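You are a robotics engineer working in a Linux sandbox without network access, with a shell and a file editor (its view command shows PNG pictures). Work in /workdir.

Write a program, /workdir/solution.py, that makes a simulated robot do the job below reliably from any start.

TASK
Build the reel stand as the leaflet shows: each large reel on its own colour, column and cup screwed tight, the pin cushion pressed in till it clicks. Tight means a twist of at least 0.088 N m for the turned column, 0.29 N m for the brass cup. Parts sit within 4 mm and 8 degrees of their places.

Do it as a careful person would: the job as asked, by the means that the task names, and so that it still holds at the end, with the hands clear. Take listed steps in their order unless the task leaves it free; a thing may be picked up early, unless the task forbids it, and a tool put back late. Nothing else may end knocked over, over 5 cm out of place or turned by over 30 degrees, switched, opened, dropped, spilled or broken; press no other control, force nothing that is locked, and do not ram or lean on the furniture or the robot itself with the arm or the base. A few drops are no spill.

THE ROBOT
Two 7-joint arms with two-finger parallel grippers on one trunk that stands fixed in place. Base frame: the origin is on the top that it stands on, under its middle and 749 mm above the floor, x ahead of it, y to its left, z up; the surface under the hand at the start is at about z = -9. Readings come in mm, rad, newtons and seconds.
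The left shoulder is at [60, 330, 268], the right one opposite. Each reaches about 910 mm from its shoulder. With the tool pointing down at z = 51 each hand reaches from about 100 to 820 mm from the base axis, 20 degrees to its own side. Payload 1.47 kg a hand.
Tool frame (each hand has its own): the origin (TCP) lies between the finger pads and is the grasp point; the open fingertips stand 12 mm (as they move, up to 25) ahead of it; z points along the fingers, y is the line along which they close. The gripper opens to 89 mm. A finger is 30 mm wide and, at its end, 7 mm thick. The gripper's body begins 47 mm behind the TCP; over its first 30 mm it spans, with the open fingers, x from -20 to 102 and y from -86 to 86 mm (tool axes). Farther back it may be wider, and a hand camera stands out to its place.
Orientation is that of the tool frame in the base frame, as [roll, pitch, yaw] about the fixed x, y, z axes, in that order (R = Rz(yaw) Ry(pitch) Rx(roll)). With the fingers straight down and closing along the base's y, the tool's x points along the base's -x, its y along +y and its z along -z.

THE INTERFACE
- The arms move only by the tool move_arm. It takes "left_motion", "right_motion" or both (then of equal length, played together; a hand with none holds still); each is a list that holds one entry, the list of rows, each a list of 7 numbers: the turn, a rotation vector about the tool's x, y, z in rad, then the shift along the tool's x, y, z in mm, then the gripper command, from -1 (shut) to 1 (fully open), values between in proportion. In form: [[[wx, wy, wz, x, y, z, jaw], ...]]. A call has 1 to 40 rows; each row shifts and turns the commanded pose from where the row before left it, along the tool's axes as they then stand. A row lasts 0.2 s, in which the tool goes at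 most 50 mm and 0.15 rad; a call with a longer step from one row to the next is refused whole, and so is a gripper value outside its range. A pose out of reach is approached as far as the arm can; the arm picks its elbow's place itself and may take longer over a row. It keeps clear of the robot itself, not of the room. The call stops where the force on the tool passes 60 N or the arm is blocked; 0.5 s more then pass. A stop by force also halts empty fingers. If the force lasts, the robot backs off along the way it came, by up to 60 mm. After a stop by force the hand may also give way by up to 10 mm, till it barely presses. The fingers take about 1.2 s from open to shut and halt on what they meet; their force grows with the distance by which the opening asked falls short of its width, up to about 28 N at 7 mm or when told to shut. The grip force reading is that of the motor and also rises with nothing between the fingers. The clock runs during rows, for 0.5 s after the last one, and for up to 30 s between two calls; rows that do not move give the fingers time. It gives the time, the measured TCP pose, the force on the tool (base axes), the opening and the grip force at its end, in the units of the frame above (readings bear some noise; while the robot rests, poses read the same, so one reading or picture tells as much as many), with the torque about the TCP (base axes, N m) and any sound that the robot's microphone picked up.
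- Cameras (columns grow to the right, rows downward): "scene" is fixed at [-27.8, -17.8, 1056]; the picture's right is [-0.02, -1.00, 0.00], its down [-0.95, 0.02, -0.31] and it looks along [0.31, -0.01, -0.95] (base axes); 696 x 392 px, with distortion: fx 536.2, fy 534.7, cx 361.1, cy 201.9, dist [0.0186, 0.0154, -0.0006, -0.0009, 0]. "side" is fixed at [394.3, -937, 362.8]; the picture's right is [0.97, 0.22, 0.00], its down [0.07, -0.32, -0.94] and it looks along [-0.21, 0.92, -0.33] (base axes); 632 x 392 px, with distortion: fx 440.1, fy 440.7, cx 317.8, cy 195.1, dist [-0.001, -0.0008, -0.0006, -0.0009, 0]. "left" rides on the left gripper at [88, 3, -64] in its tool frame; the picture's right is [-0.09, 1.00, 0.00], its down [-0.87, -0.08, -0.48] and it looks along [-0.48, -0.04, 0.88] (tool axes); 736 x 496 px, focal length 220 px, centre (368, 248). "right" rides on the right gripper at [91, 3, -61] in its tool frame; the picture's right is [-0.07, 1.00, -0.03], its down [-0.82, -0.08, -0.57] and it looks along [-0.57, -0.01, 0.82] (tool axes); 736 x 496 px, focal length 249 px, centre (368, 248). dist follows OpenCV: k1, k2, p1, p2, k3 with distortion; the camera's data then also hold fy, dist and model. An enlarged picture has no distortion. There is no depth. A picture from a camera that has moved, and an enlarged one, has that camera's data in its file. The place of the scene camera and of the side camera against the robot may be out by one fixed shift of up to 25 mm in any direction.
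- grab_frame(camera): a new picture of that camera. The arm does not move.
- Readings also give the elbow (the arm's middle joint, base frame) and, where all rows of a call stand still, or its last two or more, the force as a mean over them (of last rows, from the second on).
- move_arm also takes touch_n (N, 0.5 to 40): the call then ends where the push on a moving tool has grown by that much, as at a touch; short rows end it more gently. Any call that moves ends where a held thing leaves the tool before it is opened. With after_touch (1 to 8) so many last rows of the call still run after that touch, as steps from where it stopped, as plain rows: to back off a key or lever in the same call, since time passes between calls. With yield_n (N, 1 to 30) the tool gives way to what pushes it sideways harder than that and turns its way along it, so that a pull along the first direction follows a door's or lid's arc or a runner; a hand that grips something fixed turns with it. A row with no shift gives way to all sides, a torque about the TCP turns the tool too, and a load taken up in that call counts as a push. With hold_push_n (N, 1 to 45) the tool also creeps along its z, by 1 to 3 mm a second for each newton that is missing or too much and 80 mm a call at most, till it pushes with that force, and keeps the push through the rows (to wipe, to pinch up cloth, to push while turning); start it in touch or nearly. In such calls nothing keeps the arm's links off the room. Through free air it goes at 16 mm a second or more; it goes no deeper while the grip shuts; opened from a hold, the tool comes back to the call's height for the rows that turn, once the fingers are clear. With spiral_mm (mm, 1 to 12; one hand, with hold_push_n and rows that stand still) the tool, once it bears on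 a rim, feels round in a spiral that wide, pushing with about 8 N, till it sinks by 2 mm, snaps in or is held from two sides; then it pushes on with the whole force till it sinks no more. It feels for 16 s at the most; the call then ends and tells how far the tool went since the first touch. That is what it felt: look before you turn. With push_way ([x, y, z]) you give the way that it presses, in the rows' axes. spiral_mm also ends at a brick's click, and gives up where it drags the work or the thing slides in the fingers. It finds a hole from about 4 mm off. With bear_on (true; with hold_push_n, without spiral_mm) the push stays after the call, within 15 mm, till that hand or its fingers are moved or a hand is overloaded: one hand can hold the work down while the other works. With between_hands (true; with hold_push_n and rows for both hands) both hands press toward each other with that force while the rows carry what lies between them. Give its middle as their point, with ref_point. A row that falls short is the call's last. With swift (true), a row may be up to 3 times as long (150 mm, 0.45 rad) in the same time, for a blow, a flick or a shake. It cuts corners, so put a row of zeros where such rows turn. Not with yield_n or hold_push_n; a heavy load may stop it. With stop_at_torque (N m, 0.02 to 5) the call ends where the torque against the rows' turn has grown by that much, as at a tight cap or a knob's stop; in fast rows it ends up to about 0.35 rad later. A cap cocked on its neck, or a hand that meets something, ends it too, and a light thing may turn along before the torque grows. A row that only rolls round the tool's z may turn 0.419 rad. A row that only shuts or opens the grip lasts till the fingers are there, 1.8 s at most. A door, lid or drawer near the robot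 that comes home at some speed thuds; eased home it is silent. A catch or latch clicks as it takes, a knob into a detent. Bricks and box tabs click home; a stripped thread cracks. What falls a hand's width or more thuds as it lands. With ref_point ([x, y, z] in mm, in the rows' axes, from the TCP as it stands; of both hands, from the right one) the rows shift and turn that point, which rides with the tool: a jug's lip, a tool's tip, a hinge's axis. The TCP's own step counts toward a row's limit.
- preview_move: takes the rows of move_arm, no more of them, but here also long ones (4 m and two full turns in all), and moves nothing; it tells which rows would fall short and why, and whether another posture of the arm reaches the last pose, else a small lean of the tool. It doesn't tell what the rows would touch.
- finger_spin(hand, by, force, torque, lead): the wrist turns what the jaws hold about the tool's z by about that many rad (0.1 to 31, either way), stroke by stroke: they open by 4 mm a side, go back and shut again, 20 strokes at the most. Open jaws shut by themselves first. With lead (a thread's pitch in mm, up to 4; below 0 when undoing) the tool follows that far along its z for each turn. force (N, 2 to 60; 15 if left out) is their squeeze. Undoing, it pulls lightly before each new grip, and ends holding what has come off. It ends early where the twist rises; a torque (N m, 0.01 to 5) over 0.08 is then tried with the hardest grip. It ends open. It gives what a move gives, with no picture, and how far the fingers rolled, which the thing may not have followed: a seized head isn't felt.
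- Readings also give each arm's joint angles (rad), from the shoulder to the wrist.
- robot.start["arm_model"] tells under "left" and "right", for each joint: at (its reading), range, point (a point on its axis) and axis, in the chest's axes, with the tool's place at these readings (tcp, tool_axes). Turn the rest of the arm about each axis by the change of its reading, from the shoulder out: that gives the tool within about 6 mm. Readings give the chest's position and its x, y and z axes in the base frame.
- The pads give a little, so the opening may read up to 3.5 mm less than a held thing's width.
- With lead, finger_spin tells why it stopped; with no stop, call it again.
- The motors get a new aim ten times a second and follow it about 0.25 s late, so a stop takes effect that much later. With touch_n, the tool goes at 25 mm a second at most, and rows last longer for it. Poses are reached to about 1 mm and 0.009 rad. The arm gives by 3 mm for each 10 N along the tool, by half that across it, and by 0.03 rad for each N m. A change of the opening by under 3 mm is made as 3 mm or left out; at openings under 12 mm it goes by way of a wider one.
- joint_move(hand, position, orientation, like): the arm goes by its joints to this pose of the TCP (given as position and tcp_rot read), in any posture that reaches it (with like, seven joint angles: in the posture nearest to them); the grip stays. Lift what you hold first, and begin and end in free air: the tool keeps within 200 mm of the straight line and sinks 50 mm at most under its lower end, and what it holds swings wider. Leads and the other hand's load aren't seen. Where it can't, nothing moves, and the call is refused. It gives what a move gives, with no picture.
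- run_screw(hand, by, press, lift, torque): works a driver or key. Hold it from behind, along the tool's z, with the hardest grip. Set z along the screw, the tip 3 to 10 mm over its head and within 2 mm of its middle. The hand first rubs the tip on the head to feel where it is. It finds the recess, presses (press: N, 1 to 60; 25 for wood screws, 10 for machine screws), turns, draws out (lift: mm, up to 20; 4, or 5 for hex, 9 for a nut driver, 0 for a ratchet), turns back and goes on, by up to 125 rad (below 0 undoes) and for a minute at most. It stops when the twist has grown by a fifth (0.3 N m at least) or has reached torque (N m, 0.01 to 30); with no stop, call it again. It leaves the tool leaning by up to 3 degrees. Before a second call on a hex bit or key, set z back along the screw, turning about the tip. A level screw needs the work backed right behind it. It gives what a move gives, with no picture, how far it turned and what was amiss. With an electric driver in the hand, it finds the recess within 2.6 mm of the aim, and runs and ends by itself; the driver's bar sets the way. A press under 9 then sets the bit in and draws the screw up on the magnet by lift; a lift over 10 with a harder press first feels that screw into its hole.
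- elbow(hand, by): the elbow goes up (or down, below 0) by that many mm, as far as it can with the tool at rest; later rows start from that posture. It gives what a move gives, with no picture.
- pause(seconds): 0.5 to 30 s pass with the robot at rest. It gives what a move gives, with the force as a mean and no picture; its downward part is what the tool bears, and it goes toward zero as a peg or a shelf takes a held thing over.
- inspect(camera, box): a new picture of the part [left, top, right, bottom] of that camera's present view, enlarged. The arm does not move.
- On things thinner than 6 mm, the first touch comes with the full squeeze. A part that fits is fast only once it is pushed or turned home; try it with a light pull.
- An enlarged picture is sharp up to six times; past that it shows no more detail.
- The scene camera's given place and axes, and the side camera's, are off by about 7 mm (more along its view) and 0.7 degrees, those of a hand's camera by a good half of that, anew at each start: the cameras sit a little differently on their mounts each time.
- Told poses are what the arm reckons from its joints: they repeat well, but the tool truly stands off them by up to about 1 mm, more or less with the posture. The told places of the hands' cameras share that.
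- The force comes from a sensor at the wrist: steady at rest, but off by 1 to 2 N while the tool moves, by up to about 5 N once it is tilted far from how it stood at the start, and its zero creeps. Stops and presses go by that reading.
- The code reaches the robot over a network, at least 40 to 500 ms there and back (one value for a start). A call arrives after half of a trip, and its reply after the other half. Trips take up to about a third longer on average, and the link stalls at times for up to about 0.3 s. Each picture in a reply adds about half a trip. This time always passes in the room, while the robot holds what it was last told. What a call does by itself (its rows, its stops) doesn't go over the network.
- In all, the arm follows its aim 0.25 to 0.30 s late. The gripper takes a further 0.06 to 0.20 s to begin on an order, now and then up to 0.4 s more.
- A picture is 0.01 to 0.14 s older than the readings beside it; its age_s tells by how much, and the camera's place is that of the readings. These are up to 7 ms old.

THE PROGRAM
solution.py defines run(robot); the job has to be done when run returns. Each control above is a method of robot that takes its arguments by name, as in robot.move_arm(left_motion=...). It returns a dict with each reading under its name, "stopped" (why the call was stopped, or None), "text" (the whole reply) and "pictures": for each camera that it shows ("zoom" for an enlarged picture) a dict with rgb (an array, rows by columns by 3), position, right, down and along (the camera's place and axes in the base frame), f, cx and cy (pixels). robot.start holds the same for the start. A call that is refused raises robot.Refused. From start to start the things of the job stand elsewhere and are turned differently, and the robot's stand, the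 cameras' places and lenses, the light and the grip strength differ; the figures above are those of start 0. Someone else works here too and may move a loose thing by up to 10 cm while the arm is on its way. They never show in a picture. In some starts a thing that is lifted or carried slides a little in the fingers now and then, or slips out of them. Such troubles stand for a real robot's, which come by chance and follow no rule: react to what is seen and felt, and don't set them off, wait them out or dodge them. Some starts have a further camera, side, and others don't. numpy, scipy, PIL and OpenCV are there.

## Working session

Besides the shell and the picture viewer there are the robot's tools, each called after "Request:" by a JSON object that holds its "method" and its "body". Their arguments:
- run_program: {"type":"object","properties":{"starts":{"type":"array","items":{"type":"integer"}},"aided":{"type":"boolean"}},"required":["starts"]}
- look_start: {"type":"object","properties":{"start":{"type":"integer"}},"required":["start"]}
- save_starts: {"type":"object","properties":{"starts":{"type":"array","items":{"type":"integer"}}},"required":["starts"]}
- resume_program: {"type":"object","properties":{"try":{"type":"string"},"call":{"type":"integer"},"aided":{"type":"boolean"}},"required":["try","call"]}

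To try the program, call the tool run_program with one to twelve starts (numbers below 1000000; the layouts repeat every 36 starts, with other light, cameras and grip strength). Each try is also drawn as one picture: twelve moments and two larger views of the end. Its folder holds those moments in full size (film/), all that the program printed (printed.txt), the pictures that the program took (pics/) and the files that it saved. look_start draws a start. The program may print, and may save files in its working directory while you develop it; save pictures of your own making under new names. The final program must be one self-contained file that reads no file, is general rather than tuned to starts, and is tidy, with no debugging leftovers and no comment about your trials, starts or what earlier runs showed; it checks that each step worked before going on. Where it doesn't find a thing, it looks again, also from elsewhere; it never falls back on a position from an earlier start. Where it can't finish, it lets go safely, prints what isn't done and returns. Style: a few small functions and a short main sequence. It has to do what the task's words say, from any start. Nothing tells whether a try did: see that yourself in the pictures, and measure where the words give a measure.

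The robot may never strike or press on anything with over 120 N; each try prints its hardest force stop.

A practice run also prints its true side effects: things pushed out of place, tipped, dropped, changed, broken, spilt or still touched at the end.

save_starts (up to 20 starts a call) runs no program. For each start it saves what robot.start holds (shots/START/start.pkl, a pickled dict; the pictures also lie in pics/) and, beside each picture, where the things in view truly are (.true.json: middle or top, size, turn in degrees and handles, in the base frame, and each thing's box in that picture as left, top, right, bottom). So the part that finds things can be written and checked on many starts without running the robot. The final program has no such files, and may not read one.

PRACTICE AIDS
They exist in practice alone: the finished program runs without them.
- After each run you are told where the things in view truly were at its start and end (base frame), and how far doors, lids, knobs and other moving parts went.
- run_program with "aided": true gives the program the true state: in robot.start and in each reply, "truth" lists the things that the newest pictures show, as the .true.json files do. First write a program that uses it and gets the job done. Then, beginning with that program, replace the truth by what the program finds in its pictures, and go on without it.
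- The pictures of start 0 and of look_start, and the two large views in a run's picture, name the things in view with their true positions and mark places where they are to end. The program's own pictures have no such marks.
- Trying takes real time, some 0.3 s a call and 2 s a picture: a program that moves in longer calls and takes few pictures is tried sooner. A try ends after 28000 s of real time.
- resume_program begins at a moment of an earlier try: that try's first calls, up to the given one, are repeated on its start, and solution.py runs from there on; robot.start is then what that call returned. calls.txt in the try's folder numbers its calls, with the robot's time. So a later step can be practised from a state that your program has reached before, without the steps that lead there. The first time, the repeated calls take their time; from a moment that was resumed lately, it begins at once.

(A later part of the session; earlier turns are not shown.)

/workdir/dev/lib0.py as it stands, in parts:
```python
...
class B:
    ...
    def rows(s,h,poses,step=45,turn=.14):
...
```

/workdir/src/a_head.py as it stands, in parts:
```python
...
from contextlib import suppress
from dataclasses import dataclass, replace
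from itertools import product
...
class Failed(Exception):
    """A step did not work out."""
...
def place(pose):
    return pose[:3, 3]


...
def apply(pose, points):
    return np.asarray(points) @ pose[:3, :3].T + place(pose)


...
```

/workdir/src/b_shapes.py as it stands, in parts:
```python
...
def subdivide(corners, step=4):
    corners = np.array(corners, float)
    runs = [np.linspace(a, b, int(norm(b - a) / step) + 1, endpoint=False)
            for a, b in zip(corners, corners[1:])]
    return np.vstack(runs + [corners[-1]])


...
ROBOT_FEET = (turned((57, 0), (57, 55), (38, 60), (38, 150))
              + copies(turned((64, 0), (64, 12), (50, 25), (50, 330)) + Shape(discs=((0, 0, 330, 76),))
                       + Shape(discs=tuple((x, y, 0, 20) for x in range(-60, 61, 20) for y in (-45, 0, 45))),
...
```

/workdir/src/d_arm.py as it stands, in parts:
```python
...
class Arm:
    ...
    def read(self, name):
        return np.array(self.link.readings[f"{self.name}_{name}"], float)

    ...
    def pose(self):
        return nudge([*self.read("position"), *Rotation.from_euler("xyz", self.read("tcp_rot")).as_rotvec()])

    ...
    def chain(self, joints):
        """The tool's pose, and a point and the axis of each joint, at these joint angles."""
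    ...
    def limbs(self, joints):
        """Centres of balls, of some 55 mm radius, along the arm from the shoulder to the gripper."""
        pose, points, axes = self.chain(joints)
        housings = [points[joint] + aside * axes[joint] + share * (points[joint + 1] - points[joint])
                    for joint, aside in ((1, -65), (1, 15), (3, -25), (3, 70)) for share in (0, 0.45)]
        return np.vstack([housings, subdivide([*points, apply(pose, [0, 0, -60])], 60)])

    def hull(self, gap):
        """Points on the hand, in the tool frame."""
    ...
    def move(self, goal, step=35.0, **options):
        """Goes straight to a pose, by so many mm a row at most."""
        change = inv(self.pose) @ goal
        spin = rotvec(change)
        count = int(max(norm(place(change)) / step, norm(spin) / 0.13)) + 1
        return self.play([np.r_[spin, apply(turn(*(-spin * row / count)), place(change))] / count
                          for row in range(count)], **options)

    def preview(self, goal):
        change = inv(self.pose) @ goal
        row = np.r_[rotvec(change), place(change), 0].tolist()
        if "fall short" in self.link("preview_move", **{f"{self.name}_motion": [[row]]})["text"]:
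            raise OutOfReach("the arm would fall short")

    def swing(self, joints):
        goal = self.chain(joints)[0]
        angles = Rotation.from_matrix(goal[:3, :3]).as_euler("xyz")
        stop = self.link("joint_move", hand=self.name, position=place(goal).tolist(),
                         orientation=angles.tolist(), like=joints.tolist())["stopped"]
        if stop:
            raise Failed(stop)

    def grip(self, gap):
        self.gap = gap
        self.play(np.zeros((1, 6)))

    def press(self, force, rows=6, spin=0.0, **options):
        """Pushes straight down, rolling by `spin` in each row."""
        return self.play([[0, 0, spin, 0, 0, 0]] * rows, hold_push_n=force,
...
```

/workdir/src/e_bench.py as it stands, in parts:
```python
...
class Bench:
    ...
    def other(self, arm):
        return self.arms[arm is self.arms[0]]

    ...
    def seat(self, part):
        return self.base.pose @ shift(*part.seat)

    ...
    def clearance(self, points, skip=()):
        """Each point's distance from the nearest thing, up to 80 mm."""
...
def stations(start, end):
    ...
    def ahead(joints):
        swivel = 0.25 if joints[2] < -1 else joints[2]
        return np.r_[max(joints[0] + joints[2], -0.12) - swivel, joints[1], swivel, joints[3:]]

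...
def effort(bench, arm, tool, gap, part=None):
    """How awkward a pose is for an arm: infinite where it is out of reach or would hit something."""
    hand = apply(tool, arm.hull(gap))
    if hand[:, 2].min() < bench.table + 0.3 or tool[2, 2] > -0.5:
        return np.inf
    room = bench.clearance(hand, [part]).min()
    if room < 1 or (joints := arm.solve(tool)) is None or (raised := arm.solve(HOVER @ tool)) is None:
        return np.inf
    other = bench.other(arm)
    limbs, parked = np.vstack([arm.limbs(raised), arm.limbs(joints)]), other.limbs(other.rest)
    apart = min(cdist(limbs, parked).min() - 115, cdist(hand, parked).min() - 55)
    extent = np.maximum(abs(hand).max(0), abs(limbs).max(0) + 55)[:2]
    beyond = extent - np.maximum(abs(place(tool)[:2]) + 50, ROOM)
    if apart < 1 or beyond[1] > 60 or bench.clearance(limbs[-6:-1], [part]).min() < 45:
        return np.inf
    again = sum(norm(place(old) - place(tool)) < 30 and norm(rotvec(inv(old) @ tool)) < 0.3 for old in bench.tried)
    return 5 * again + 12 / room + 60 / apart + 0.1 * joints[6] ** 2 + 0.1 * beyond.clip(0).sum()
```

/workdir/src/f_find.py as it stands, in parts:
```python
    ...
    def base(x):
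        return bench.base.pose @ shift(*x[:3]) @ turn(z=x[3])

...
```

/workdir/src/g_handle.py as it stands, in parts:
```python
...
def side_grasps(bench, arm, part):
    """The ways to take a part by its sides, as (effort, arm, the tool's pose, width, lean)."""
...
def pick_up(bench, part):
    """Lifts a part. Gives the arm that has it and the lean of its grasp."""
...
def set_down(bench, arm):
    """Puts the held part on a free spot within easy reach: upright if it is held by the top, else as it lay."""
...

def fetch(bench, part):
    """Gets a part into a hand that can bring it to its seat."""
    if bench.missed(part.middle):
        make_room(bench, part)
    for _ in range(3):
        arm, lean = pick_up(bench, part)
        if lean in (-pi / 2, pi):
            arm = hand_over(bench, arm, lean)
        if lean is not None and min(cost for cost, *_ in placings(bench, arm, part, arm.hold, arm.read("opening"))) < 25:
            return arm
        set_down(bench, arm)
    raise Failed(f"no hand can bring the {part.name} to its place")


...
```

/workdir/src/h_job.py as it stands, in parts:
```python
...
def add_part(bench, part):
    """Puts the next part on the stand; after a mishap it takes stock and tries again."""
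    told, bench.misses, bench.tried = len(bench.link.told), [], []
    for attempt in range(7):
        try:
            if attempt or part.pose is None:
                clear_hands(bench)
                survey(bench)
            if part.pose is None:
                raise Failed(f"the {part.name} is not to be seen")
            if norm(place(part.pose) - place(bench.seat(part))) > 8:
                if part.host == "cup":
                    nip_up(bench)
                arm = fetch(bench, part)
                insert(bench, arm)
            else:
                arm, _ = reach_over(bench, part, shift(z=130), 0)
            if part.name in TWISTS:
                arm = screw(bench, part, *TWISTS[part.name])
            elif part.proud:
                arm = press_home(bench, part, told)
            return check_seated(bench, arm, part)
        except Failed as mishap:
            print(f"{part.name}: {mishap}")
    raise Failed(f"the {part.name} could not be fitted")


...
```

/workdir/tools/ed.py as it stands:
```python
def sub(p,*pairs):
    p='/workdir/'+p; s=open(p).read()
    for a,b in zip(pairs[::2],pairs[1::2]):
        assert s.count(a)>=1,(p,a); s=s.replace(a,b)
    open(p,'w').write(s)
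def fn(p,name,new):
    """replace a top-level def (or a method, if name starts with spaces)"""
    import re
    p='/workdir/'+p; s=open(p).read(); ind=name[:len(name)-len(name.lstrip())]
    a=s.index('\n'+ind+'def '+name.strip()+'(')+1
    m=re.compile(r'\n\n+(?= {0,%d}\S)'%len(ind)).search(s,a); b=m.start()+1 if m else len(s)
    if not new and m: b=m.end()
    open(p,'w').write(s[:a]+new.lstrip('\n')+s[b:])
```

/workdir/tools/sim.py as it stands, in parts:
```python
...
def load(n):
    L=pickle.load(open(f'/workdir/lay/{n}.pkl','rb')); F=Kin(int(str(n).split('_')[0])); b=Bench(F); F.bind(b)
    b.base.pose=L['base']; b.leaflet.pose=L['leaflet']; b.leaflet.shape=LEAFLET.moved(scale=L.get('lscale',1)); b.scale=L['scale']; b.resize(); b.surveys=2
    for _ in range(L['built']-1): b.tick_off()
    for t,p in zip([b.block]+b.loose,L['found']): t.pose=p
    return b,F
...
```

Request:
{"method": "run_program", "body": {"starts": [0], "aided": true}}

```text
start 0: the program crashed; ended at 559 s after 255 calls; force stops 0; side effects: none; picture: runs/034_start0/film.png
truly, at the start (base frame, mm): reel stand base middle [267.0, 66.0, 20.0], turned -102.0 degrees; large red reel middle [193.0, -293.0, 15.0], turned 153.0 degrees; large yellow reel middle [274.0, 371.0, 15.0], turned -127.0 degrees; large green reel middle [458.0, -32.0, 15.0], turned 118.0 degrees; large blue reel middle [489.0, 334.0, 15.0], turned -112.0 degrees; large pink reel middle [503.0, 236.0, 15.0], turned 177.0 degrees; upper tier middle [201.0, -156.0, 6.0], turned -28.0 degrees; brass pin middle [367.0, 344.0, 20.0], turned -17.0 degrees; small white reel middle [387.0, -348.0, 7.0], turned 5.0 degrees; brass pin middle [348.0, 311.0, 20.0], turned -24.0 degrees;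 small white reel middle [452.0, 103.0, 7.0], turned 27.0 degrees; brass pin middle [328.0, 278.0, 20.0], turned -147.0 degrees; small white reel middle [261.0, -395.0, 7.0], turned -173.0 degrees; brass pin middle [308.0, 245.0, 20.0], turned -73.0 degrees; small white reel middle [455.0, 18.0, 7.0], turned -172.0 degrees; turned column middle [404.0, -227.0, 7.0], turned -83.0 degrees
truly, at the end (base frame, mm): reel stand base middle [267.0, 66.0, 20.0], turned -102.0 degrees; large red reel middle [193.0, -293.0, 15.0], turned 153.0 degrees; large yellow reel middle [274.0, 371.0, 15.0], turned -127.0 degrees; large green reel middle [458.0, -32.0, 15.0], turned 118.0 degrees; large blue reel middle [489.0, 334.0, 15.0], turned -112.0 degrees; large pink reel middle [503.0, 236.0, 15.0], turned 177.0 degrees; upper tier middle [201.0, -156.0, 6.0], turned -28.0 degrees; brass pin middle [367.0, 344.0, 20.0], turned -17.0 degrees; small white reel middle [387.0, -348.0, 7.0], turned 5.0 degrees; brass pin middle [348.0, 311.0, 20.0], turned -24.0 degrees; small white reel middle [452.0, 103.0, 7.0], turned 27.0 degrees; brass pin middle [328.0, 278.0, 20.0], turned -147.0 degrees; small white reel middle [261.0, -395.0, 7.0], turned -173.0 degrees; brass pin middle [308.0, 245.0, 20.0], turned -73.0 degrees; small white reel middle [455.0, 18.0, 7.0], turned -172.0 degrees; turned column middle [404.0, -227.0, 7.0], turned -83.0 degrees
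Traceback (most recent call last):
  File "solution.py", line 1391, in run
    if ok: arm.swing(np.r_[j[0] - 0.6, j[1:]])
           ~~~~~~~~~^^^^^^^^^^^^^^^^^^^^^^^^^^
  File "solution.py", line 545, in swing
    stop = self.link("joint_move", hand=self.name, position=place(goal).tolist(),
           ~~~~~~~~~^^^^^^^^^^^^^^^^^^^^^^^^^^^^^^^^^^^^^^^^^^^^^^^^^^^^^^^^^^^^^
  File "solution.py", line 430, in __call__
    raise OutOfReach(f"{control} was refused: {refusal}") from None
<run_path>.OutOfReach: joint_move was refused: it found no way there; nothing moved
```

```bash
cd /workdir && python3 - <<'EOF'
exec(open('/workdir/tools/sim.py').read())
b,F=load(0); D=pickle.load(open('runs/034_start0/jm.pkl','rb')); print(len(D),sum(d[2] for d in D))
R=[]
for name,j,ok,got,oj in D:
    a=b.arms[name=='right']; o=b.other(a); L=a.limbs(j); T=a.chain(j)[0]; H=apply(T,a.hull(40)); P=o.limbs(oj); d=cdist(L,P); i,k=np.unravel_index(d.argmin(),d.shape)
    R.append((d.min()-115,cdist(H,P).min()-55,norm(L[:,:2],axis=1).min(),norm(H[:,:2],axis=1).min(),ok,abs(got-j).max() if ok else 0,L[i].round(),P[k].round(),L[norm(L[:,:2],axis=1).argmin()].round()))
for r in sorted(R,key=lambda r:r[0]):
    if r[2]>130: print('%.0f/%.0f%s'%(r[0],r[1],'' if r[4] and r[5]<.1 else '(d%.1f)'%r[5] if r[4] else 'X'),end=' ')
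print()
for r in sorted(R,key=lambda r:r[2]):
    if r[0]>45: print('%.0f/%.0f%s'%(r[2],r[3],'' if r[4] and r[5]<.1 else '(d%.1f)'%r[5] if r[4] else 'X'),r[8][:2].astype(int),end='; ')
EOF
```

```text
89 58
3/57X 17/14X 26/23X 28/22X 29/47X 42/33 42/84X 42/67X 
48/18 [40 26]; 51/54 [51 -4]; 54/102X [53 -8]; 55/36 [54  5]; 55/62 [55  4]; 56/45 [51 23]; 56/30 [53 17]; 57/56 [56  8]; 58/33X [-58   2]; 58/31 [58  4]; 60/31 [57 20]; 62/44 [62  9]; 65/22 [58 28]; 68/49 [67 16]; 70/63 [70 -6]; 71/88X [ 68 -23]; 72/80 [70 16]; 73/58 [68 27]; 76/47 [76 -4]; 78/11 [57 53]; 79/60 [78 17]; 80/30 [70 39]; 80/78 [75 29]; 81/44 [73 34]; 81/73 [70 41]; 83/109 [ 78 -29]; 84/64(d0.2) [ 79 -27]; 85/30 [55 65]; 85/56 [84  9]; 86/43 [69 51]; 87/114 [ 85 -18]; 87/70X [87 11]; 88/63 [85 24]; 89/91 [84 30]; 89/11 [ 83 -33]; 90/87 [86 26]; 90/46 [87 23]; 90/90 [75 50]; 91/65X [ 88 -21]; 92/73 [92  5]; 94/83X [ 94 -13]; 95/58 [93 21]; 96/47 [87 41]; 98/39 [98  3]; 99/43 [83 53]; 99/53 [97 19]; 99/59 [97 22]; 100/22 [55 84]; 101/117X [ 99 -18]; 101/30 [101   7]; 102/100 [96 35]; 103/6 [90 50]; 104/54 [101 -26]; 106/24 [93 50]; 106/94 [91 55]; 107/55 [85 65]; 108/26 [85 67]; 109/108(d0.2) [108 -10]; 109/117 [107  19]; 109/62 [81 73]; 111/52 [103 -40]; 112/117 [108 -31]; 113/41 [84 76]; 113/141 [113   0]; 114/118X [110 -32]; 115/129X [115  -1]; 
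```

```bash
cd /workdir && python3 - <<'EOF'
exec(open('/workdir/tools/sim.py').read())
b,F=load(0); D=pickle.load(open('runs/034_start0/jm.pkl','rb'))
R=[]
for name,j,ok,got,oj in D:
    a=b.arms[name=='right']; o=b.other(a); T,Pt,_=a.chain(j); L=subdivide([*Pt,place(T)],10); H=apply(T,a.hull(40)); P=subdivide([(60,-330,0),*o.chain(oj)[1]],10); d=cdist(L,P); i,k=np.unravel_index(d.argmin(),d.shape)
    R.append((d.min(),cdist(H,P).min(),ok,P[k][2],cdist(a.limbs(j),o.limbs(oj)).min()-115))
for r in sorted(R)[:60]: print('%.0f/%.0f/z%.0f/%.0f%s'%(r[0],r[1],r[3],r[4],'' if r[2] else ' X'),end='; ')
print([(round(r[0]),round(r[4])) for r in sorted(R)[60:] if not r[2]])
EOF
```

```text
125/97/z199/29 X; 137/82/z208/17 X; 141/77/z208/15 X; 144/78/z307/19 X; 145/88/z199/26 X; 146/85/z208/17 X; 146/102/z218/25 X; 146/83/z199/24 X; 147/117/z159/58; 153/87/z189/30 X; 154/98/z248/39 X; 155/89/z307/30 X; 157/91/z268/28 X; 160/102/z336/29 X; 161/96/z199/38 X; 161/109/z278/32 X; 163/95/z346/42 X; 163/98/z307/40 X; 166/100/z248/42; 167/101/z149/39 X; 171/113/z278/42 X; 171/121/z561/3 X; 173/107/z297/44 X; 173/109/z307/42 X; 176/107/z395/46 X; 178/116/z327/58 X; 179/120/z268/50 X; 180/114/z288/54 X; 182/124/z258/54 X; 184/129/z307/60 X; 185/101/z385/57 X; 188/138/z169/83; 189/133/z258/74; 193/83/z199/69 X; 196/130/z278/66; 199/131/z149/75; 203/148/z307/77; 208/147/z307/83; 209/144/z189/81; 212/146/z346/90; 214/161/z385/86; 215/172/z228/96; 217/176/z189/113 X; 219/182/z189/123; 221/130/z248/112; 228/184/z189/117; 231/165/z179/101; 235/170/z179/114; 238/202/z199/124; 241/171/z395/111; 243/175/z336/118; 244/177/z159/120; 255/172/z375/126; 255/182/z248/132; 256/166/z327/133; 258/196/z278/128; 267/198/z139/141; 268/202/z356/139; 269/202/z258/138; 270/205/z385/140; []
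```

```bash
cd /workdir && cat > /tmp/e.py <<'EOF'
exec(open('/workdir/tools/ed.py').read())
fn('src/d_arm.py','    swing','''    def swing(self, joints):
        """Goes to a posture by the joints; close to the other arm, where that is refused, by rows."""
        goal = self.chain(joints)[0]
        angles = Rotation.from_matrix(goal[:3, :3]).as_euler("xyz")
        try:
            stop = self.link("joint_move", hand=self.name, position=place(goal).tolist(),
                             orientation=angles.tolist(), like=joints.tolist())["stopped"]
            if stop:
                raise Failed(stop)
        except OutOfReach:
            for step in subdivide([self.read("joint angles"), joints], 0.4)[1:]:
                self.preview(self.chain(step)[0])
                self.move(self.chain(step)[0])
''')
sub('src/e_bench.py','max(joints[0] + joints[2], -0.12)','np.clip(joints[0] + joints[2], -0.12, 1.15)')
sub('src/a_head.py','from dataclasses','from copy import copy\nfrom dataclasses')
sub('src/g_handle.py','''def fetch(bench, part):''','''def clear_round_stand(bench):
    """Moves away the loose parts that the stand would hem in by the time they are needed."""
    for index, part in enumerate(bench.loose):
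        if part.pose is not None and norm(part.middle - place(bench.base.pose)) < 200:
            later = copy(bench)
            later.built = bench.built + [replace(each, pose=bench.seat(each)) for each in bench.loose[:index]]
            later.loose = bench.loose[index:]
            if not any(cost < 18 for arm in bench.arms for cost, *_ in side_grasps(later, arm, part)):
                set_down(bench, pick_up(bench, part)[0])


def fetch(bench, part):''')
sub('src/h_job.py','''                if part.host == "cup":
''','''                if part.name == "column" and attempt < 3:
                    clear_round_stand(bench)
                if part.host == "cup":
''')
sub('src/g_handle.py','''        if part.pose is not None and norm(part.middle - place(bench.base.pose)) < 200:''','''        if index and part.pose is not None and norm(part.middle - place(bench.base.pose)) < 200:''')
EOF
python3 /tmp/e.py; tools/mk dev/hooks.py; tools/simall 4 20 33 18 19 21
```

```text
1475 /workdir/solution.py
4 82s ext 718 598 y 519 b 133 | small reel l (102,236) c20/1 l-0.5; column r (416,-78) c22/6 l-1.6
18 76s ext 504 495 y 434 b 176 | column r (319,-279) c21/4 l-1.6
19 68s ext 578 478 y 395 b 42 | column r (402,-141) c19/13 l-0.6; pin l (174,393) c13/26 l-0.5; FAIL pin [135. 393.]
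20 72s ext 610 491 y 432 b 145 | column l (357,287) c19/10 l-0.6; large reel r (39,229) c13/29 l-0.5; large reel r (15,86) c12/29 l-0.3; small reel l (167,-317) c19/8 l-0.5
21 71s ext 487 455 y 360 b -30 | column r (475,-170) c23/13 l-1.6
33 75s ext 509 455 y 241 b -73 | column r (444,-11) c21/5 l-1.6
```

```bash
cd /workdir && python3 tools/why.py 19 135,393; EARLY=1 python3 tools/why.py 4 93,252; tools/lg 163 "PART pin" 12 1
```

```text
19 left lean -0.80/10 spin 225 room 3.8 block at [15.  9. 24.] apart 423 limb 35 ext 546 j [-0.77 -0.33  0.    2.78] e inf
19 left lean -0.80/10 spin 210 room 3.6 robot at [-15.  16.  24.] apart 427 limb 35 ext 516 j [-0.6  -0.33  0.    2.78] e inf
19 left lean -0.60/10 spin 225 room 1.2 robot at [-15.  -9.  24.] apart 386 limb 35 ext 513 j [-0.76 -0.63  0.    2.91] e inf
19 left lean -0.80/10 spin 240 room 1.0 robot at [-15. -16.  24.] apart 407 limb 35 ext 569 j [-0.94 -0.35  0.    2.79] e inf
19 right lean -0.80/0 spin 150 room -3.4 block at [15.  9. 24.] apart 48 limb 35 ext 420 j [1.02 0.97 0.38 1.16] e inf
19 right lean -0.80/10 spin 150 room -3.9 robot at [-25.  55. -47.] apart 40 limb 31 ext 422 j [1.   0.97 0.43 1.16] e inf
19 right lean 0.60/-8 spin 330 room -5.6 block at [-15.   9.  24.] apart 34 limb 26 ext 425 j [0.93 1.01 0.62 1.13] e inf
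19 right lean -0.60/-8 spin 150 room -5.6 block at [15. -9. 24.] apart 34 limb 26 ext 425 j [0.93 1.01 0.62 1.13] e inf
4 left lean -0.45/-8 spin 120 room 2.4 robot at [-15. -18.  24.] apart 355 limb 27 ext 414 j [ 0.1  -1.43  1.13  2.97] e 5.2
4 left lean -0.60/-8 spin 120 room 0.2 base at [100. -14. -55.] apart 341 limb 16 ext 410 j [ 0.09 -1.    1.12  2.9 ] e inf
4 left lean -0.45/-8 spin 105 room -0.5 base at [112.   7. -75.] apart 355 limb 27 ext 457 j [ 0.25 -1.45  1.15  2.97] e inf
4 left lean -0.60/-8 spin 105 room -0.9 base at [102.   6. -81.] apart 335 limb 16 ext 449 j [ 0.26 -1.01  1.14  2.9 ] e inf
4 right lean -0.45/-8 spin 135 room -3.1 robot at [-15. -25.  24.] apart 41 limb 25 ext 437 j [0.68 0.5  0.76 2.08] e inf
4 right lean -0.45/-8 spin 90 room -3.8 robot at [-15.  25.  24.] apart 45 limb 24 ext 441 j [0.52 0.54 0.95 2.16] e inf
4 right lean -0.60/0 spin 105 room -4.2 robot at [-15.  18.  24.] apart 57 limb 21 ext 440 j [0.57 0.52 0.79 2.24] e inf
4 right lean -0.60/-8 spin 135 room -5.1 base at [102.  14. -50.] apart 60 limb 16 ext 434 j [0.74 0.46 0.68 2.12] e infsed: -e expression #1, char 1: unknown command: ','
```

```bash
cd /workdir && cat > /tmp/e.py <<'EOF'
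exec(open('/workdir/tools/ed.py').read())
sub('src/b_shapes.py','(0, 0, 330, 76)','(0, 0, 330, 70)')
sub('src/e_bench.py','''    if apart < 1 or beyond[1] > 60 or bench.clearance(limbs[-6:-1], [part]).min() < 45:
''','''    risky = beyond[1] > 50 and extent[1] - arm.side * bench.base.pose[1, 3] > 570
    if apart < 1 or risky or bench.clearance(limbs[-6:-1], [part]).min() < 45:
''')
EOF
python3 /tmp/e.py; tools/mk dev/hooks.py; tools/simall 4 19
```

```text
1476 /workdir/solution.py
4 89s ext 718 598 y 519 b 133 | small reel l (102,236) c17/6 l-0.5; column r (416,-78) c22/6 l-1.6
19 77s ext 578 478 y 395 b 42 | column r (402,-141) c19/13 l-0.6; pin l (174,393) c13/45 l-0.5; pin l (140,394) c17/15 l-0.6
```

Request:
{"method": "run_program", "body": {"starts": [184,213,200,199,227,244,247,248], "aided": true}}

```text
start 184: the program ran to its end; ended at 1192 s after 851 calls; force stops 0; side effects: none; picture: runs/035_start184/film.png
truly, at the start (base frame, mm): reel stand base middle [182.0, 133.0, 23.0], turned 154.0 degrees; large red reel middle [72.0, -71.0, 18.0], turned 32.0 degrees; large yellow reel middle [151.0, 518.0, 18.0], turned 35.0 degrees; large green reel middle [386.0, -205.0, 18.0], turned 32.0 degrees; large blue reel middle [120.0, -123.0, 18.0], turned 95.0 degrees; large pink reel middle [446.0, 376.0, 18.0], turned 145.0 degrees; upper tier middle [308.0, -117.0, 9.0], turned -82.0 degrees; brass pin middle [241.0, 451.0, 23.0], turned 50.0 degrees; small white reel middle [345.0, 190.0, 10.0], turned -152.0 degrees; brass pin middle [235.0, 415.0, 23.0], turned 82.0 degrees; small white reel middle [92.0, 251.0, 10.0], turned -77.0 degrees; brass pin middle [228.0, 379.0, 23.0], turned -73.0 degrees; small white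 reel middle [360.0, 61.0, 10.0], turned 10.0 degrees; brass pin middle [222.0, 343.0, 23.0], turned -156.0 degrees; small white reel middle [258.0, -209.0, 10.0], turned -100.0 degrees; turned column middle [417.0, -96.0, 10.0], turned -87.0 degrees
truly, at the end (base frame, mm): reel stand base middle [187.0, 129.0, 23.0], turned 153.0 degrees; large red reel middle [216.0, 183.0, 36.0], turned 136.0 degrees; large yellow reel middle [145.0, 171.0, 36.0], turned 14.0 degrees; large green reel middle [134.0, 101.0, 36.0], turned 117.0 degrees; large blue reel middle [198.0, 68.0, 36.0], turned 119.0 degrees; large pink reel middle [248.0, 118.0, 36.0], turned 135.0 degrees; upper tier middle [188.0, 129.0, 101.0], turned -28.0 degrees; brass pin middle [228.0, 108.0, 112.0], turned -125.0 degrees; small white reel middle [148.0, 148.0, 117.0], turned -179.0 degrees; brass pin middle [167.0, 89.0, 112.0], turned 113.0 degrees; small white reel middle [209.0, 167.0, 117.0], turned 107.0 degrees; brass pin middle [148.0, 149.0, 112.0], turned -75.0 degrees; small white reel middle [168.0, 88.0, 117.0], turned -48.0 degrees; brass pin middle [209.0, 168.0, 112.0], turned 80.0 degrees; small white reel middle [227.0, 108.0, 117.0], turned -57.0 degrees; turned column middle [187.0, 129.0, 70.0], turned -139.0 degrees
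The reel stand is built.

start 213: the program ran to its end; ended at 203 s after 135 calls; force stops 0; side effects: none; picture: runs/035_start213/film.png
truly, at the start (base frame, mm): reel stand base middle [271.0, -73.0, 25.0], turned -101.0 degrees; large red reel middle [337.0, 144.0, 20.0], turned 91.0 degrees; large yellow reel middle [325.0, 241.0, 20.0], turned 102.0 degrees; large green reel middle [274.0, -381.0, 20.0], turned -21.0 degrees; large blue reel middle [432.0, -141.0, 20.0], turned -26.0 degrees; large pink reel middle [219.0, 174.0, 20.0], turned 120.0 degrees; upper tier middle [213.0, -256.0, 12.0], turned 70.0 degrees; brass pin middle [423.0, -246.0, 25.0], turned 69.0 degrees; small white reel middle [482.0, -200.0, 13.0], turned -73.0 degrees; brass pin middle [418.0, -281.0, 25.0], turned -135.0 degrees; small white reel middle [151.0, 94.0, 13.0], turned 127.0 degrees; brass pin middle [413.0, -316.0, 25.0], turned -145.0 degrees; small white reel middle [53.0, 226.0, 13.0], turned -162.0 degrees; brass pin middle [408.0, -351.0, 25.0], turned -53.0 degrees; small white reel middle [174.0, -463.0, 13.0], turned -3.0 degrees; turned column middle [428.0, -10.0, 13.0], turned 178.0 degrees
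truly, at the end (base frame, mm): reel stand base middle [271.0, -73.0, 25.0], turned -101.0 degrees; large red reel middle [337.0, 144.0, 20.0], turned 91.0 degrees; large yellow reel middle [325.0, 241.0, 20.0], turned 102.0 degrees; large green reel middle [274.0, -381.0, 20.0], turned -21.0 degrees; large blue reel middle [432.0, -141.0, 20.0], turned -26.0 degrees; large pink reel middle [219.0, 174.0, 20.0], turned 120.0 degrees; upper tier middle [213.0, -256.0, 12.0], turned 70.0 degrees; brass pin middle [423.0, -246.0, 25.0], turned 69.0 degrees; small white reel middle [482.0, -200.0, 13.0], turned -73.0 degrees; brass pin middle [418.0, -281.0, 25.0], turned -135.0 degrees; small white reel middle [151.0, 94.0, 13.0], turned 127.0 degrees; brass pin middle [413.0, -316.0, 25.0], turned -145.0 degrees; small white reel middle [53.0, 226.0, 13.0], turned -162.0 degrees; brass pin middle [408.0, -351.0, 25.0], turned -53.0 degrees; small white reel middle [174.0, -463.0, 13.0], turned -3.0 degrees; turned column middle [457.0, 46.0, 13.0], turned 110.0 degrees
column: the column is not where it was seen
column: the hand has no clear way
column: the hand has no clear way
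column: the hand has no clear way
column: the hand has no clear way
column: the hand has no clear way
column: the hand has no clear way
Stopped, as the column could not be fitted. Not done: column, large reel, large reel, large reel, large reel, large reel, tier, cup, pin, pin, pin, pin, small reel, small reel, small reel, small reel, cushion.

start 200: the program ran to its end; ended at 1618 s after 899 calls; force stops 0; side effects: none; picture: runs/035_start200/film.png
truly, at the start (base frame, mm): reel stand base middle [193.0, 145.0, 21.0], turned -166.0 degrees; large red reel middle [42.0, 231.0, 16.0], turned 137.0 degrees; large yellow reel middle [16.0, 79.0, 16.0], turned 127.0 degrees; large green reel middle [326.0, 40.0, 16.0], turned 148.0 degrees; large blue reel middle [346.0, 206.0, 16.0], turned 175.0 degrees; large pink reel middle [359.0, 432.0, 16.0], turned -146.0 degrees; upper tier middle [125.0, -99.0, 9.0], turned 75.0 degrees; brass pin middle [301.0, -34.0, 21.0], turned -53.0 degrees; small white reel middle [328.0, 157.0, 10.0], turned -159.0 degrees; brass pin middle [299.0, -67.0, 21.0], turned -74.0 degrees; small white reel middle [152.0, -318.0, 10.0], turned 117.0 degrees; brass pin middle [297.0, -101.0, 21.0], turned -22.0 degrees; small white reel middle [226.0, -19.0, 10.0], turned -128.0 degrees; brass pin middle [295.0, -134.0, 21.0], turned -136.0 degrees; small white reel middle [442.0, 327.0, 10.0], turned -123.0 degrees; turned column middle [348.0, 308.0, 10.0], turned -68.0 degrees
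truly, at the end (base frame, mm): reel stand base middle [197.0, 138.0, 21.0], turned -168.0 degrees; large red reel middle [186.0, 191.0, 33.0], turned -54.0 degrees; large yellow reel middle [143.0, 144.0, 33.0], turned -110.0 degrees; large green reel middle [175.0, 87.0, 33.0], turned 140.0 degrees; large blue reel middle [238.0, 101.0, 33.0], turned 94.0 degrees; large pink reel middle [246.0, 166.0, 33.0], turned -77.0 degrees; upper tier middle [197.0, 138.0, 92.0], turned 102.0 degrees; brass pin middle [189.0, 178.0, 102.0], turned -81.0 degrees; small white reel middle [189.0, 178.0, 107.0], turned 146.0 degrees; brass pin middle [157.0, 130.0, 102.0], turned -8.0 degrees; small white reel middle [236.0, 147.0, 107.0], turned 104.0 degrees; brass pin middle [205.0, 98.0, 102.0], turned 134.0 degrees; small white reel middle [156.0, 129.0, 107.0], turned -73.0 degrees; brass pin middle [236.0, 146.0, 102.0], turned -50.0 degrees; small white reel middle [206.0, 99.0, 107.0], turned 35.0 degrees; turned column middle [197.0, 138.0, 63.0], turned -136.0 degrees
The reel stand is built.

start 199: the program ran to its end; ended at 1531 s after 1009 calls; force stops 0; side effects: none; picture: runs/035_start199/film.png
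truly, at the start (base frame, mm): reel stand base middle [214.0, 42.0, 27.0], turned 107.0 degrees; large red reel middle [368.0, -260.0, 22.0], turned -54.0 degrees; large yellow reel middle [106.0, 230.0, 22.0], turned 59.0 degrees; large green reel middle [441.0, 126.0, 22.0], turned -160.0 degrees; large blue reel middle [489.0, 272.0, 22.0], turned -93.0 degrees; large pink reel middle [437.0, 376.0, 22.0], turned 24.0 degrees; upper tier middle [258.0, -153.0, 14.0], turned 145.0 degrees; brass pin middle [249.0, 394.0, 27.0], turned 166.0 degrees; small white reel middle [215.0, 256.0, 15.0], turned 135.0 degrees; brass pin middle [211.0, 394.0, 27.0], turned 71.0 degrees; small white reel middle [475.0, -237.0, 15.0], turned 83.0 degrees; brass pin middle [173.0, 394.0, 27.0], turned 49.0 degrees; small white reel middle [476.0, -10.0, 15.0], turned -101.0 degrees; small white reel middle [326.0, 377.0, 15.0], turned 57.0 degrees; turned column middle [400.0, -124.0, 15.0], turned 99.0 degrees; brass cup middle [342.0, 279.0, 15.0], turned -70.0 degrees
truly, at the end (base frame, mm): reel stand base middle [215.0, 41.0, 27.0], turned 106.0 degrees; large red reel middle [276.0, 60.0, 41.0], turned 20.0 degrees; large yellow reel middle [217.0, 105.0, 41.0], turned 177.0 degrees; large green reel middle [155.0, 62.0, 41.0], turned -167.0 degrees; large blue reel middle [177.0, -9.0, 41.0], turned -120.0 degrees; large pink reel middle [251.0, -10.0, 41.0], turned -89.0 degrees; upper tier middle [216.0, 42.0, 108.0], turned -164.0 degrees; brass pin middle [260.0, 55.0, 120.0], turned 20.0 degrees; small white reel middle [260.0, 55.0, 125.0], turned 43.0 degrees; small white reel middle [230.0, -2.0, 125.0], turned 102.0 degrees; brass pin middle [171.0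, 29.0, 120.0], turned 58.0 degrees; small white reel middle [203.0, 87.0, 125.0], turned -108.0 degrees; brass pin middle [229.0, -3.0, 120.0], turned -5.0 degrees; small white reel middle [172.0, 29.0, 125.0], turned 69.0 degrees; turned column middle [215.0, 41.0, 76.0], turned 39.0 degrees; brass cup middle [215.0, 41.0, 139.0], turned 90.0 degrees
cup: stopped (left hand): the held thing left the tool; the commanded pose is now the measured one
pin: the pin is not seen in its place
The reel stand is built.

start 227: the program ran to its end; ended at 1646 s after 984 calls; force stops 0; side effects: none; picture: runs/035_start227/film.png
truly, at the start (base frame, mm): reel stand base middle [304.0, 24.0, 16.0], turned -119.0 degrees; large red reel middle [574.0, -301.0, 11.0], turned 62.0 degrees; large yellow reel middle [421.0, -357.0, 11.0], turned 160.0 degrees; large green reel middle [243.0, -368.0, 11.0], turned -103.0 degrees; large blue reel middle [500.0, -198.0, 11.0], turned -158.0 degrees; large pink reel middle [158.0, 214.0, 11.0], turned 39.0 degrees; upper tier middle [293.0, -253.0, 4.0], turned -132.0 degrees; brass pin middle [412.0, -140.0, 16.0], turned 94.0 degrees; small white reel middle [455.0, -50.0, 4.0], turned -176.0 degrees; brass pin middle [412.0, -174.0, 16.0], turned -5.0 degrees; small white reel middle [303.0, 301.0, 4.0], turned -149.0 degrees; brass pin middle [413.0, -208.0, 16.0], turned 40.0 degrees; small white reel middle [447.0, -298.0, 4.0], turned 143.0 degrees; brass pin middle [413.0, -243.0, 16.0], turned 160.0 degrees; small white reel middle [329.0, 248.0, 4.0], turned 31.0 degrees; turned column middle [133.0, -19.0, 4.0], turned 163.0 degrees
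truly, at the end (base frame, mm): reel stand base middle [304.0, 24.0, 16.0], turned -119.0 degrees; large red reel middle [254.0, 52.0, 28.0], turned -81.0 degrees; large yellow reel middle [262.0, -15.0, 28.0], turned -180.0 degrees; large green reel middle [328.0, -29.0, 28.0], turned 172.0 degrees; large blue reel middle [361.0, 31.0, 28.0], turned -140.0 degrees; large pink reel middle [316.0, 79.0, 28.0], turned 9.0 degrees; upper tier middle [304.0, 24.0, 89.0], turned -120.0 degrees; brass pin middle [268.0, 45.0, 100.0], turned 122.0 degrees; small white reel middle [267.0, 45.0, 104.0], turned -133.0 degrees; brass pin middle [284.0, -12.0, 100.0], turned -60.0 degrees; small white reel middle [340.0, 3.0, 104.0], turned 170.0 degrees; brass pin middle [341.0, 3.0, 100.0], turned 63.0 degrees; small white reel middle [324.0, 61.0, 104.0], turned -107.0 degrees; brass pin middle [325.0, 60.0, 100.0], turned -154.0 degrees; small white reel middle [283.0, -13.0, 104.0], turned -36.0 degrees; turned column middle [304.0, 24.0, 60.0], turned 72.0 degrees
large reel: the large reel is not where it was seen
pin: the pin does not go home
The reel stand is built.

start 244: the program ran to its end; ended at 1565 s after 944 calls; force stops 0; side effects: none; picture: runs/035_start244/film.png
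truly, at the start (base frame, mm): reel stand base middle [270.0, 60.0, 27.0], turned -97.0 degrees; large red reel middle [426.0, -314.0, 21.0], turned 69.0 degrees; large yellow reel middle [94.0, 144.0, 21.0], turned 32.0 degrees; large green reel middle [167.0, 179.0, 21.0], turned 101.0 degrees; large blue reel middle [291.0, 222.0, 21.0], turned 131.0 degrees; large pink reel middle [293.0, 382.0, 21.0], turned -110.0 degrees; upper tier middle [171.0, -140.0, 13.0], turned 36.0 degrees; brass pin middle [403.0, -91.0, 27.0], turned -97.0 degrees; small white reel middle [501.0, 299.0, 14.0], turned -136.0 degrees; brass pin middle [396.0, -128.0, 27.0], turned 114.0 degrees; small white reel middle [397.0, 407.0, 14.0], turned -11.0 degrees; brass pin middle [388.0, -165.0, 27.0], turned -121.0 degrees; small white reel middle [317.0, -128.0, 14.0], turned -119.0 degrees; brass pin middle [381.0, -201.0, 27.0], turned -89.0 degrees; small white reel middle [314.0, -304.0, 14.0], turned 178.0 degrees; turned column middle [379.0, 232.0, 14.0], turned -163.0 degrees
truly, at the end (base frame, mm): reel stand base middle [275.0, 46.0, 27.0], turned -97.0 degrees; large red reel middle [213.0, 54.0, 40.0], turned 110.0 degrees; large yellow reel middle [247.0, -11.0, 40.0], turned -92.0 degrees; large green reel middle [320.0, 3.0, 40.0], turned 129.0 degrees; large blue reel middle [329.0, 75.0, 40.0], turned 124.0 degrees; large pink reel middle [263.0, 106.0, 40.0], turned -174.0 degrees; upper tier middle [275.0, 45.0, 107.0], turned 83.0 degrees; brass pin middle [229.0, 51.0, 118.0], turned -61.0 degrees; small white reel middle [319.0, 38.0, 123.0], turned -145.0 degrees; brass pin middle [269.0, 0.0, 118.0], turned 149.0 degrees; small white reel middle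 [281.0, 90.0, 123.0], turned 56.0 degrees; brass pin middle [320.0, 39.0, 118.0], turned -157.0 degrees; small white reel middle [229.0, 50.0, 123.0], turned -108.0 degrees; brass pin middle [281.0, 91.0, 118.0], turned -30.0 degrees; small white reel middle [268.0, 0.0, 123.0], turned -127.0 degrees; turned column middle [275.0, 46.0, 75.0], turned -61.0 degrees
large reel: the base is not where it was seen
The reel stand is built.

start 247: the program ran to its end; ended at 2144 s after 1071 calls; force stops 0; side effects: none; picture: runs/035_start247/film.png
truly, at the start (base frame, mm): reel stand base middle [254.0, 21.0, 24.0], turned 96.0 degrees; large red reel middle [319.0, -212.0, 19.0], turned -98.0 degrees; large yellow reel middle [360.0, 211.0, 19.0], turned -99.0 degrees; large green reel middle [177.0, 178.0, 19.0], turned 169.0 degrees; large blue reel middle [382.0, 357.0, 19.0], turned 137.0 degrees; large pink reel middle [330.0, 310.0, 19.0], turned 76.0 degrees; upper tier middle [217.0, -232.0, 11.0], turned 170.0 degrees; brass pin middle [375.0, -83.0, 24.0], turned -142.0 degrees; small white reel middle [76.0, 147.0, 12.0], turned 138.0 degrees; brass pin middle [376.0, -116.0, 24.0], turned 152.0 degrees; small white reel middle [118.0, -35.0, 12.0], turned -24.0 degrees; brass pin middle [377.0, -150.0, 24.0], turned 170.0 degrees; small white reel middle [168.0, 240.0, 12.0], turned -173.0 degrees; brass pin middle [378.0, -184.0, 24.0], turned -13.0 degrees; small white reel middle [361.0, -380.0, 12.0], turned -104.0 degrees; turned column middle [394.0, 54.0, 12.0], turned 75.0 degrees
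truly, at the end (base frame, mm): reel stand base middle [254.0, 20.0, 24.0], turned 96.0 degrees; large red reel middle [311.0, 27.0, 36.0], turned -69.0 degrees; large yellow reel middle [267.0, 76.0, 36.0], turned -136.0 degrees; large green reel middle [206.0, 48.0, 36.0], turned 84.0 degrees; large blue reel middle [213.0, -17.0, 36.0], turned 1.0 degrees; large pink reel middle [278.0, -31.0, 36.0], turned 5.0 degrees; upper tier middle [255.0, 20.0, 96.0], turned -174.0 degrees; brass pin middle [295.0, 24.0, 106.0], turned 162.0 degrees; small white reel middle [76.0, 147.0, 12.0], turned 138.0 degrees; brass pin middle [251.0, 61.0, 106.0], turned 124.0 degrees; small white reel middle [118.0, -35.0, 12.0], turned -24.0 degrees; brass pin middle [364.0, -138.0, 20.0], turned -128.0 degrees; small white reel middle [168.0, 240.0, 12.0], turned -173.0 degrees; brass pin middle [214.0, 16.0, 106.0], turned 37.0 degrees; small white reel middle [361.0, -380.0, 12.0], turned -104.0 degrees; turned column middle [254.0, 20.0, 67.0], turned -148.0 degrees
large reel: the fingers did not get hold
pin: stopped in row 4 (left hand): the held thing left the tool; the commanded pose is now the measured one
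pin: the pin is not where it was seen
pin: the pin is not where it was seen
pin: no hand can get at the pin
pin: the pin is not where it was seen
pin: the pin is not to be seen
pin: the pin is not where it was seen
pin: the pin is not where it was seen
pin: the pin is not to be seen
pin: the pin is not where it was seen
Stopped, as the pin could not be fitted. Not done: pin, small reel, small reel, small reel, small reel, cushion.

start 248: the program ran to its end; ended at 47 s after 37 calls; force stops 0; side effects: none; picture: runs/035_start248/film.png
truly, at the start (base frame, mm): reel stand base middle [279.0, 170.0, 20.0], turned -7.0 degrees; large red reel middle [486.0, 315.0, 15.0], turned 3.0 degrees; large yellow reel middle [420.0, 149.0, 15.0], turned -117.0 degrees; large green reel middle [426.0, 295.0, 15.0], turned 15.0 degrees; large blue reel middle [398.0, 75.0, 15.0], turned 5.0 degrees; large pink reel middle [481.0, 69.0, 15.0], turned -82.0 degrees; upper tier middle [197.0, -52.0, 7.0], turned 85.0 degrees; brass pin middle [385.0, -38.0, 20.0], turned 39.0 degrees; small white reel middle [192.0, -202.0, 8.0], turned 166.0 degrees; brass pin middle [374.0, -72.0, 20.0], turned -22.0 degrees; small white reel middle [369.0, 310.0, 8.0], turned 109.0 degrees; brass pin middle [363.0, -106.0, 20.0], turned -141.0 degrees; small white reel middle [304.0, -182.0, 8.0], turned -131.0 degrees; brass pin middle [352.0, -140.0, 20.0], turned 16.0 degrees; small white reel middle [459.0, -43.0, 8.0], turned 119.0 degrees; turned column middle [273.0, 339.0, 8.0], turned 180.0 degrees
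truly, at the end (base frame, mm): reel stand base middle [279.0, 170.0, 20.0], turned -7.0 degrees; large red reel middle [486.0, 315.0, 15.0], turned 3.0 degrees; large yellow reel middle [420.0, 149.0, 15.0], turned -117.0 degrees; large green reel middle [426.0, 295.0, 15.0], turned 15.0 degrees; large blue reel middle [398.0, 75.0, 15.0], turned 5.0 degrees; large pink reel middle [481.0, 69.0, 15.0], turned -82.0 degrees; upper tier middle [197.0, -52.0, 7.0], turned 85.0 degrees; brass pin middle [385.0, -38.0, 20.0], turned 39.0 degrees; small white reel middle [192.0, -202.0, 8.0], turned 166.0 degrees; brass pin middle [374.0, -72.0, 20.0], turned -22.0 degrees; small white reel middle [369.0, 310.0, 8.0], turned 109.0 degrees; brass pin middle [363.0, -106.0, 20.0], turned -141.0 degrees; small white reel middle [304.0, -182.0, 8.0], turned -131.0 degrees; brass pin middle [352.0, -140.0, 20.0], turned 16.0 degrees; small white reel middle [459.0, -43.0, 8.0], turned 119.0 degrees; turned column middle [273.0, 339.0, 8.0], turned 180.0 degrees
column: the hand has no clear way
column: the hand has no clear way
column: the hand has no clear way
column: the hand has no clear way
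column: the hand has no clear way
column: the hand has no clear way
column: the hand has no clear way
Stopped, as the column could not be fitted. Not done: column, large reel, large reel, large reel, large reel, large reel, tier, cup, pin, pin, pin, pin, small reel, small reel, small reel, small reel, cushion.
```

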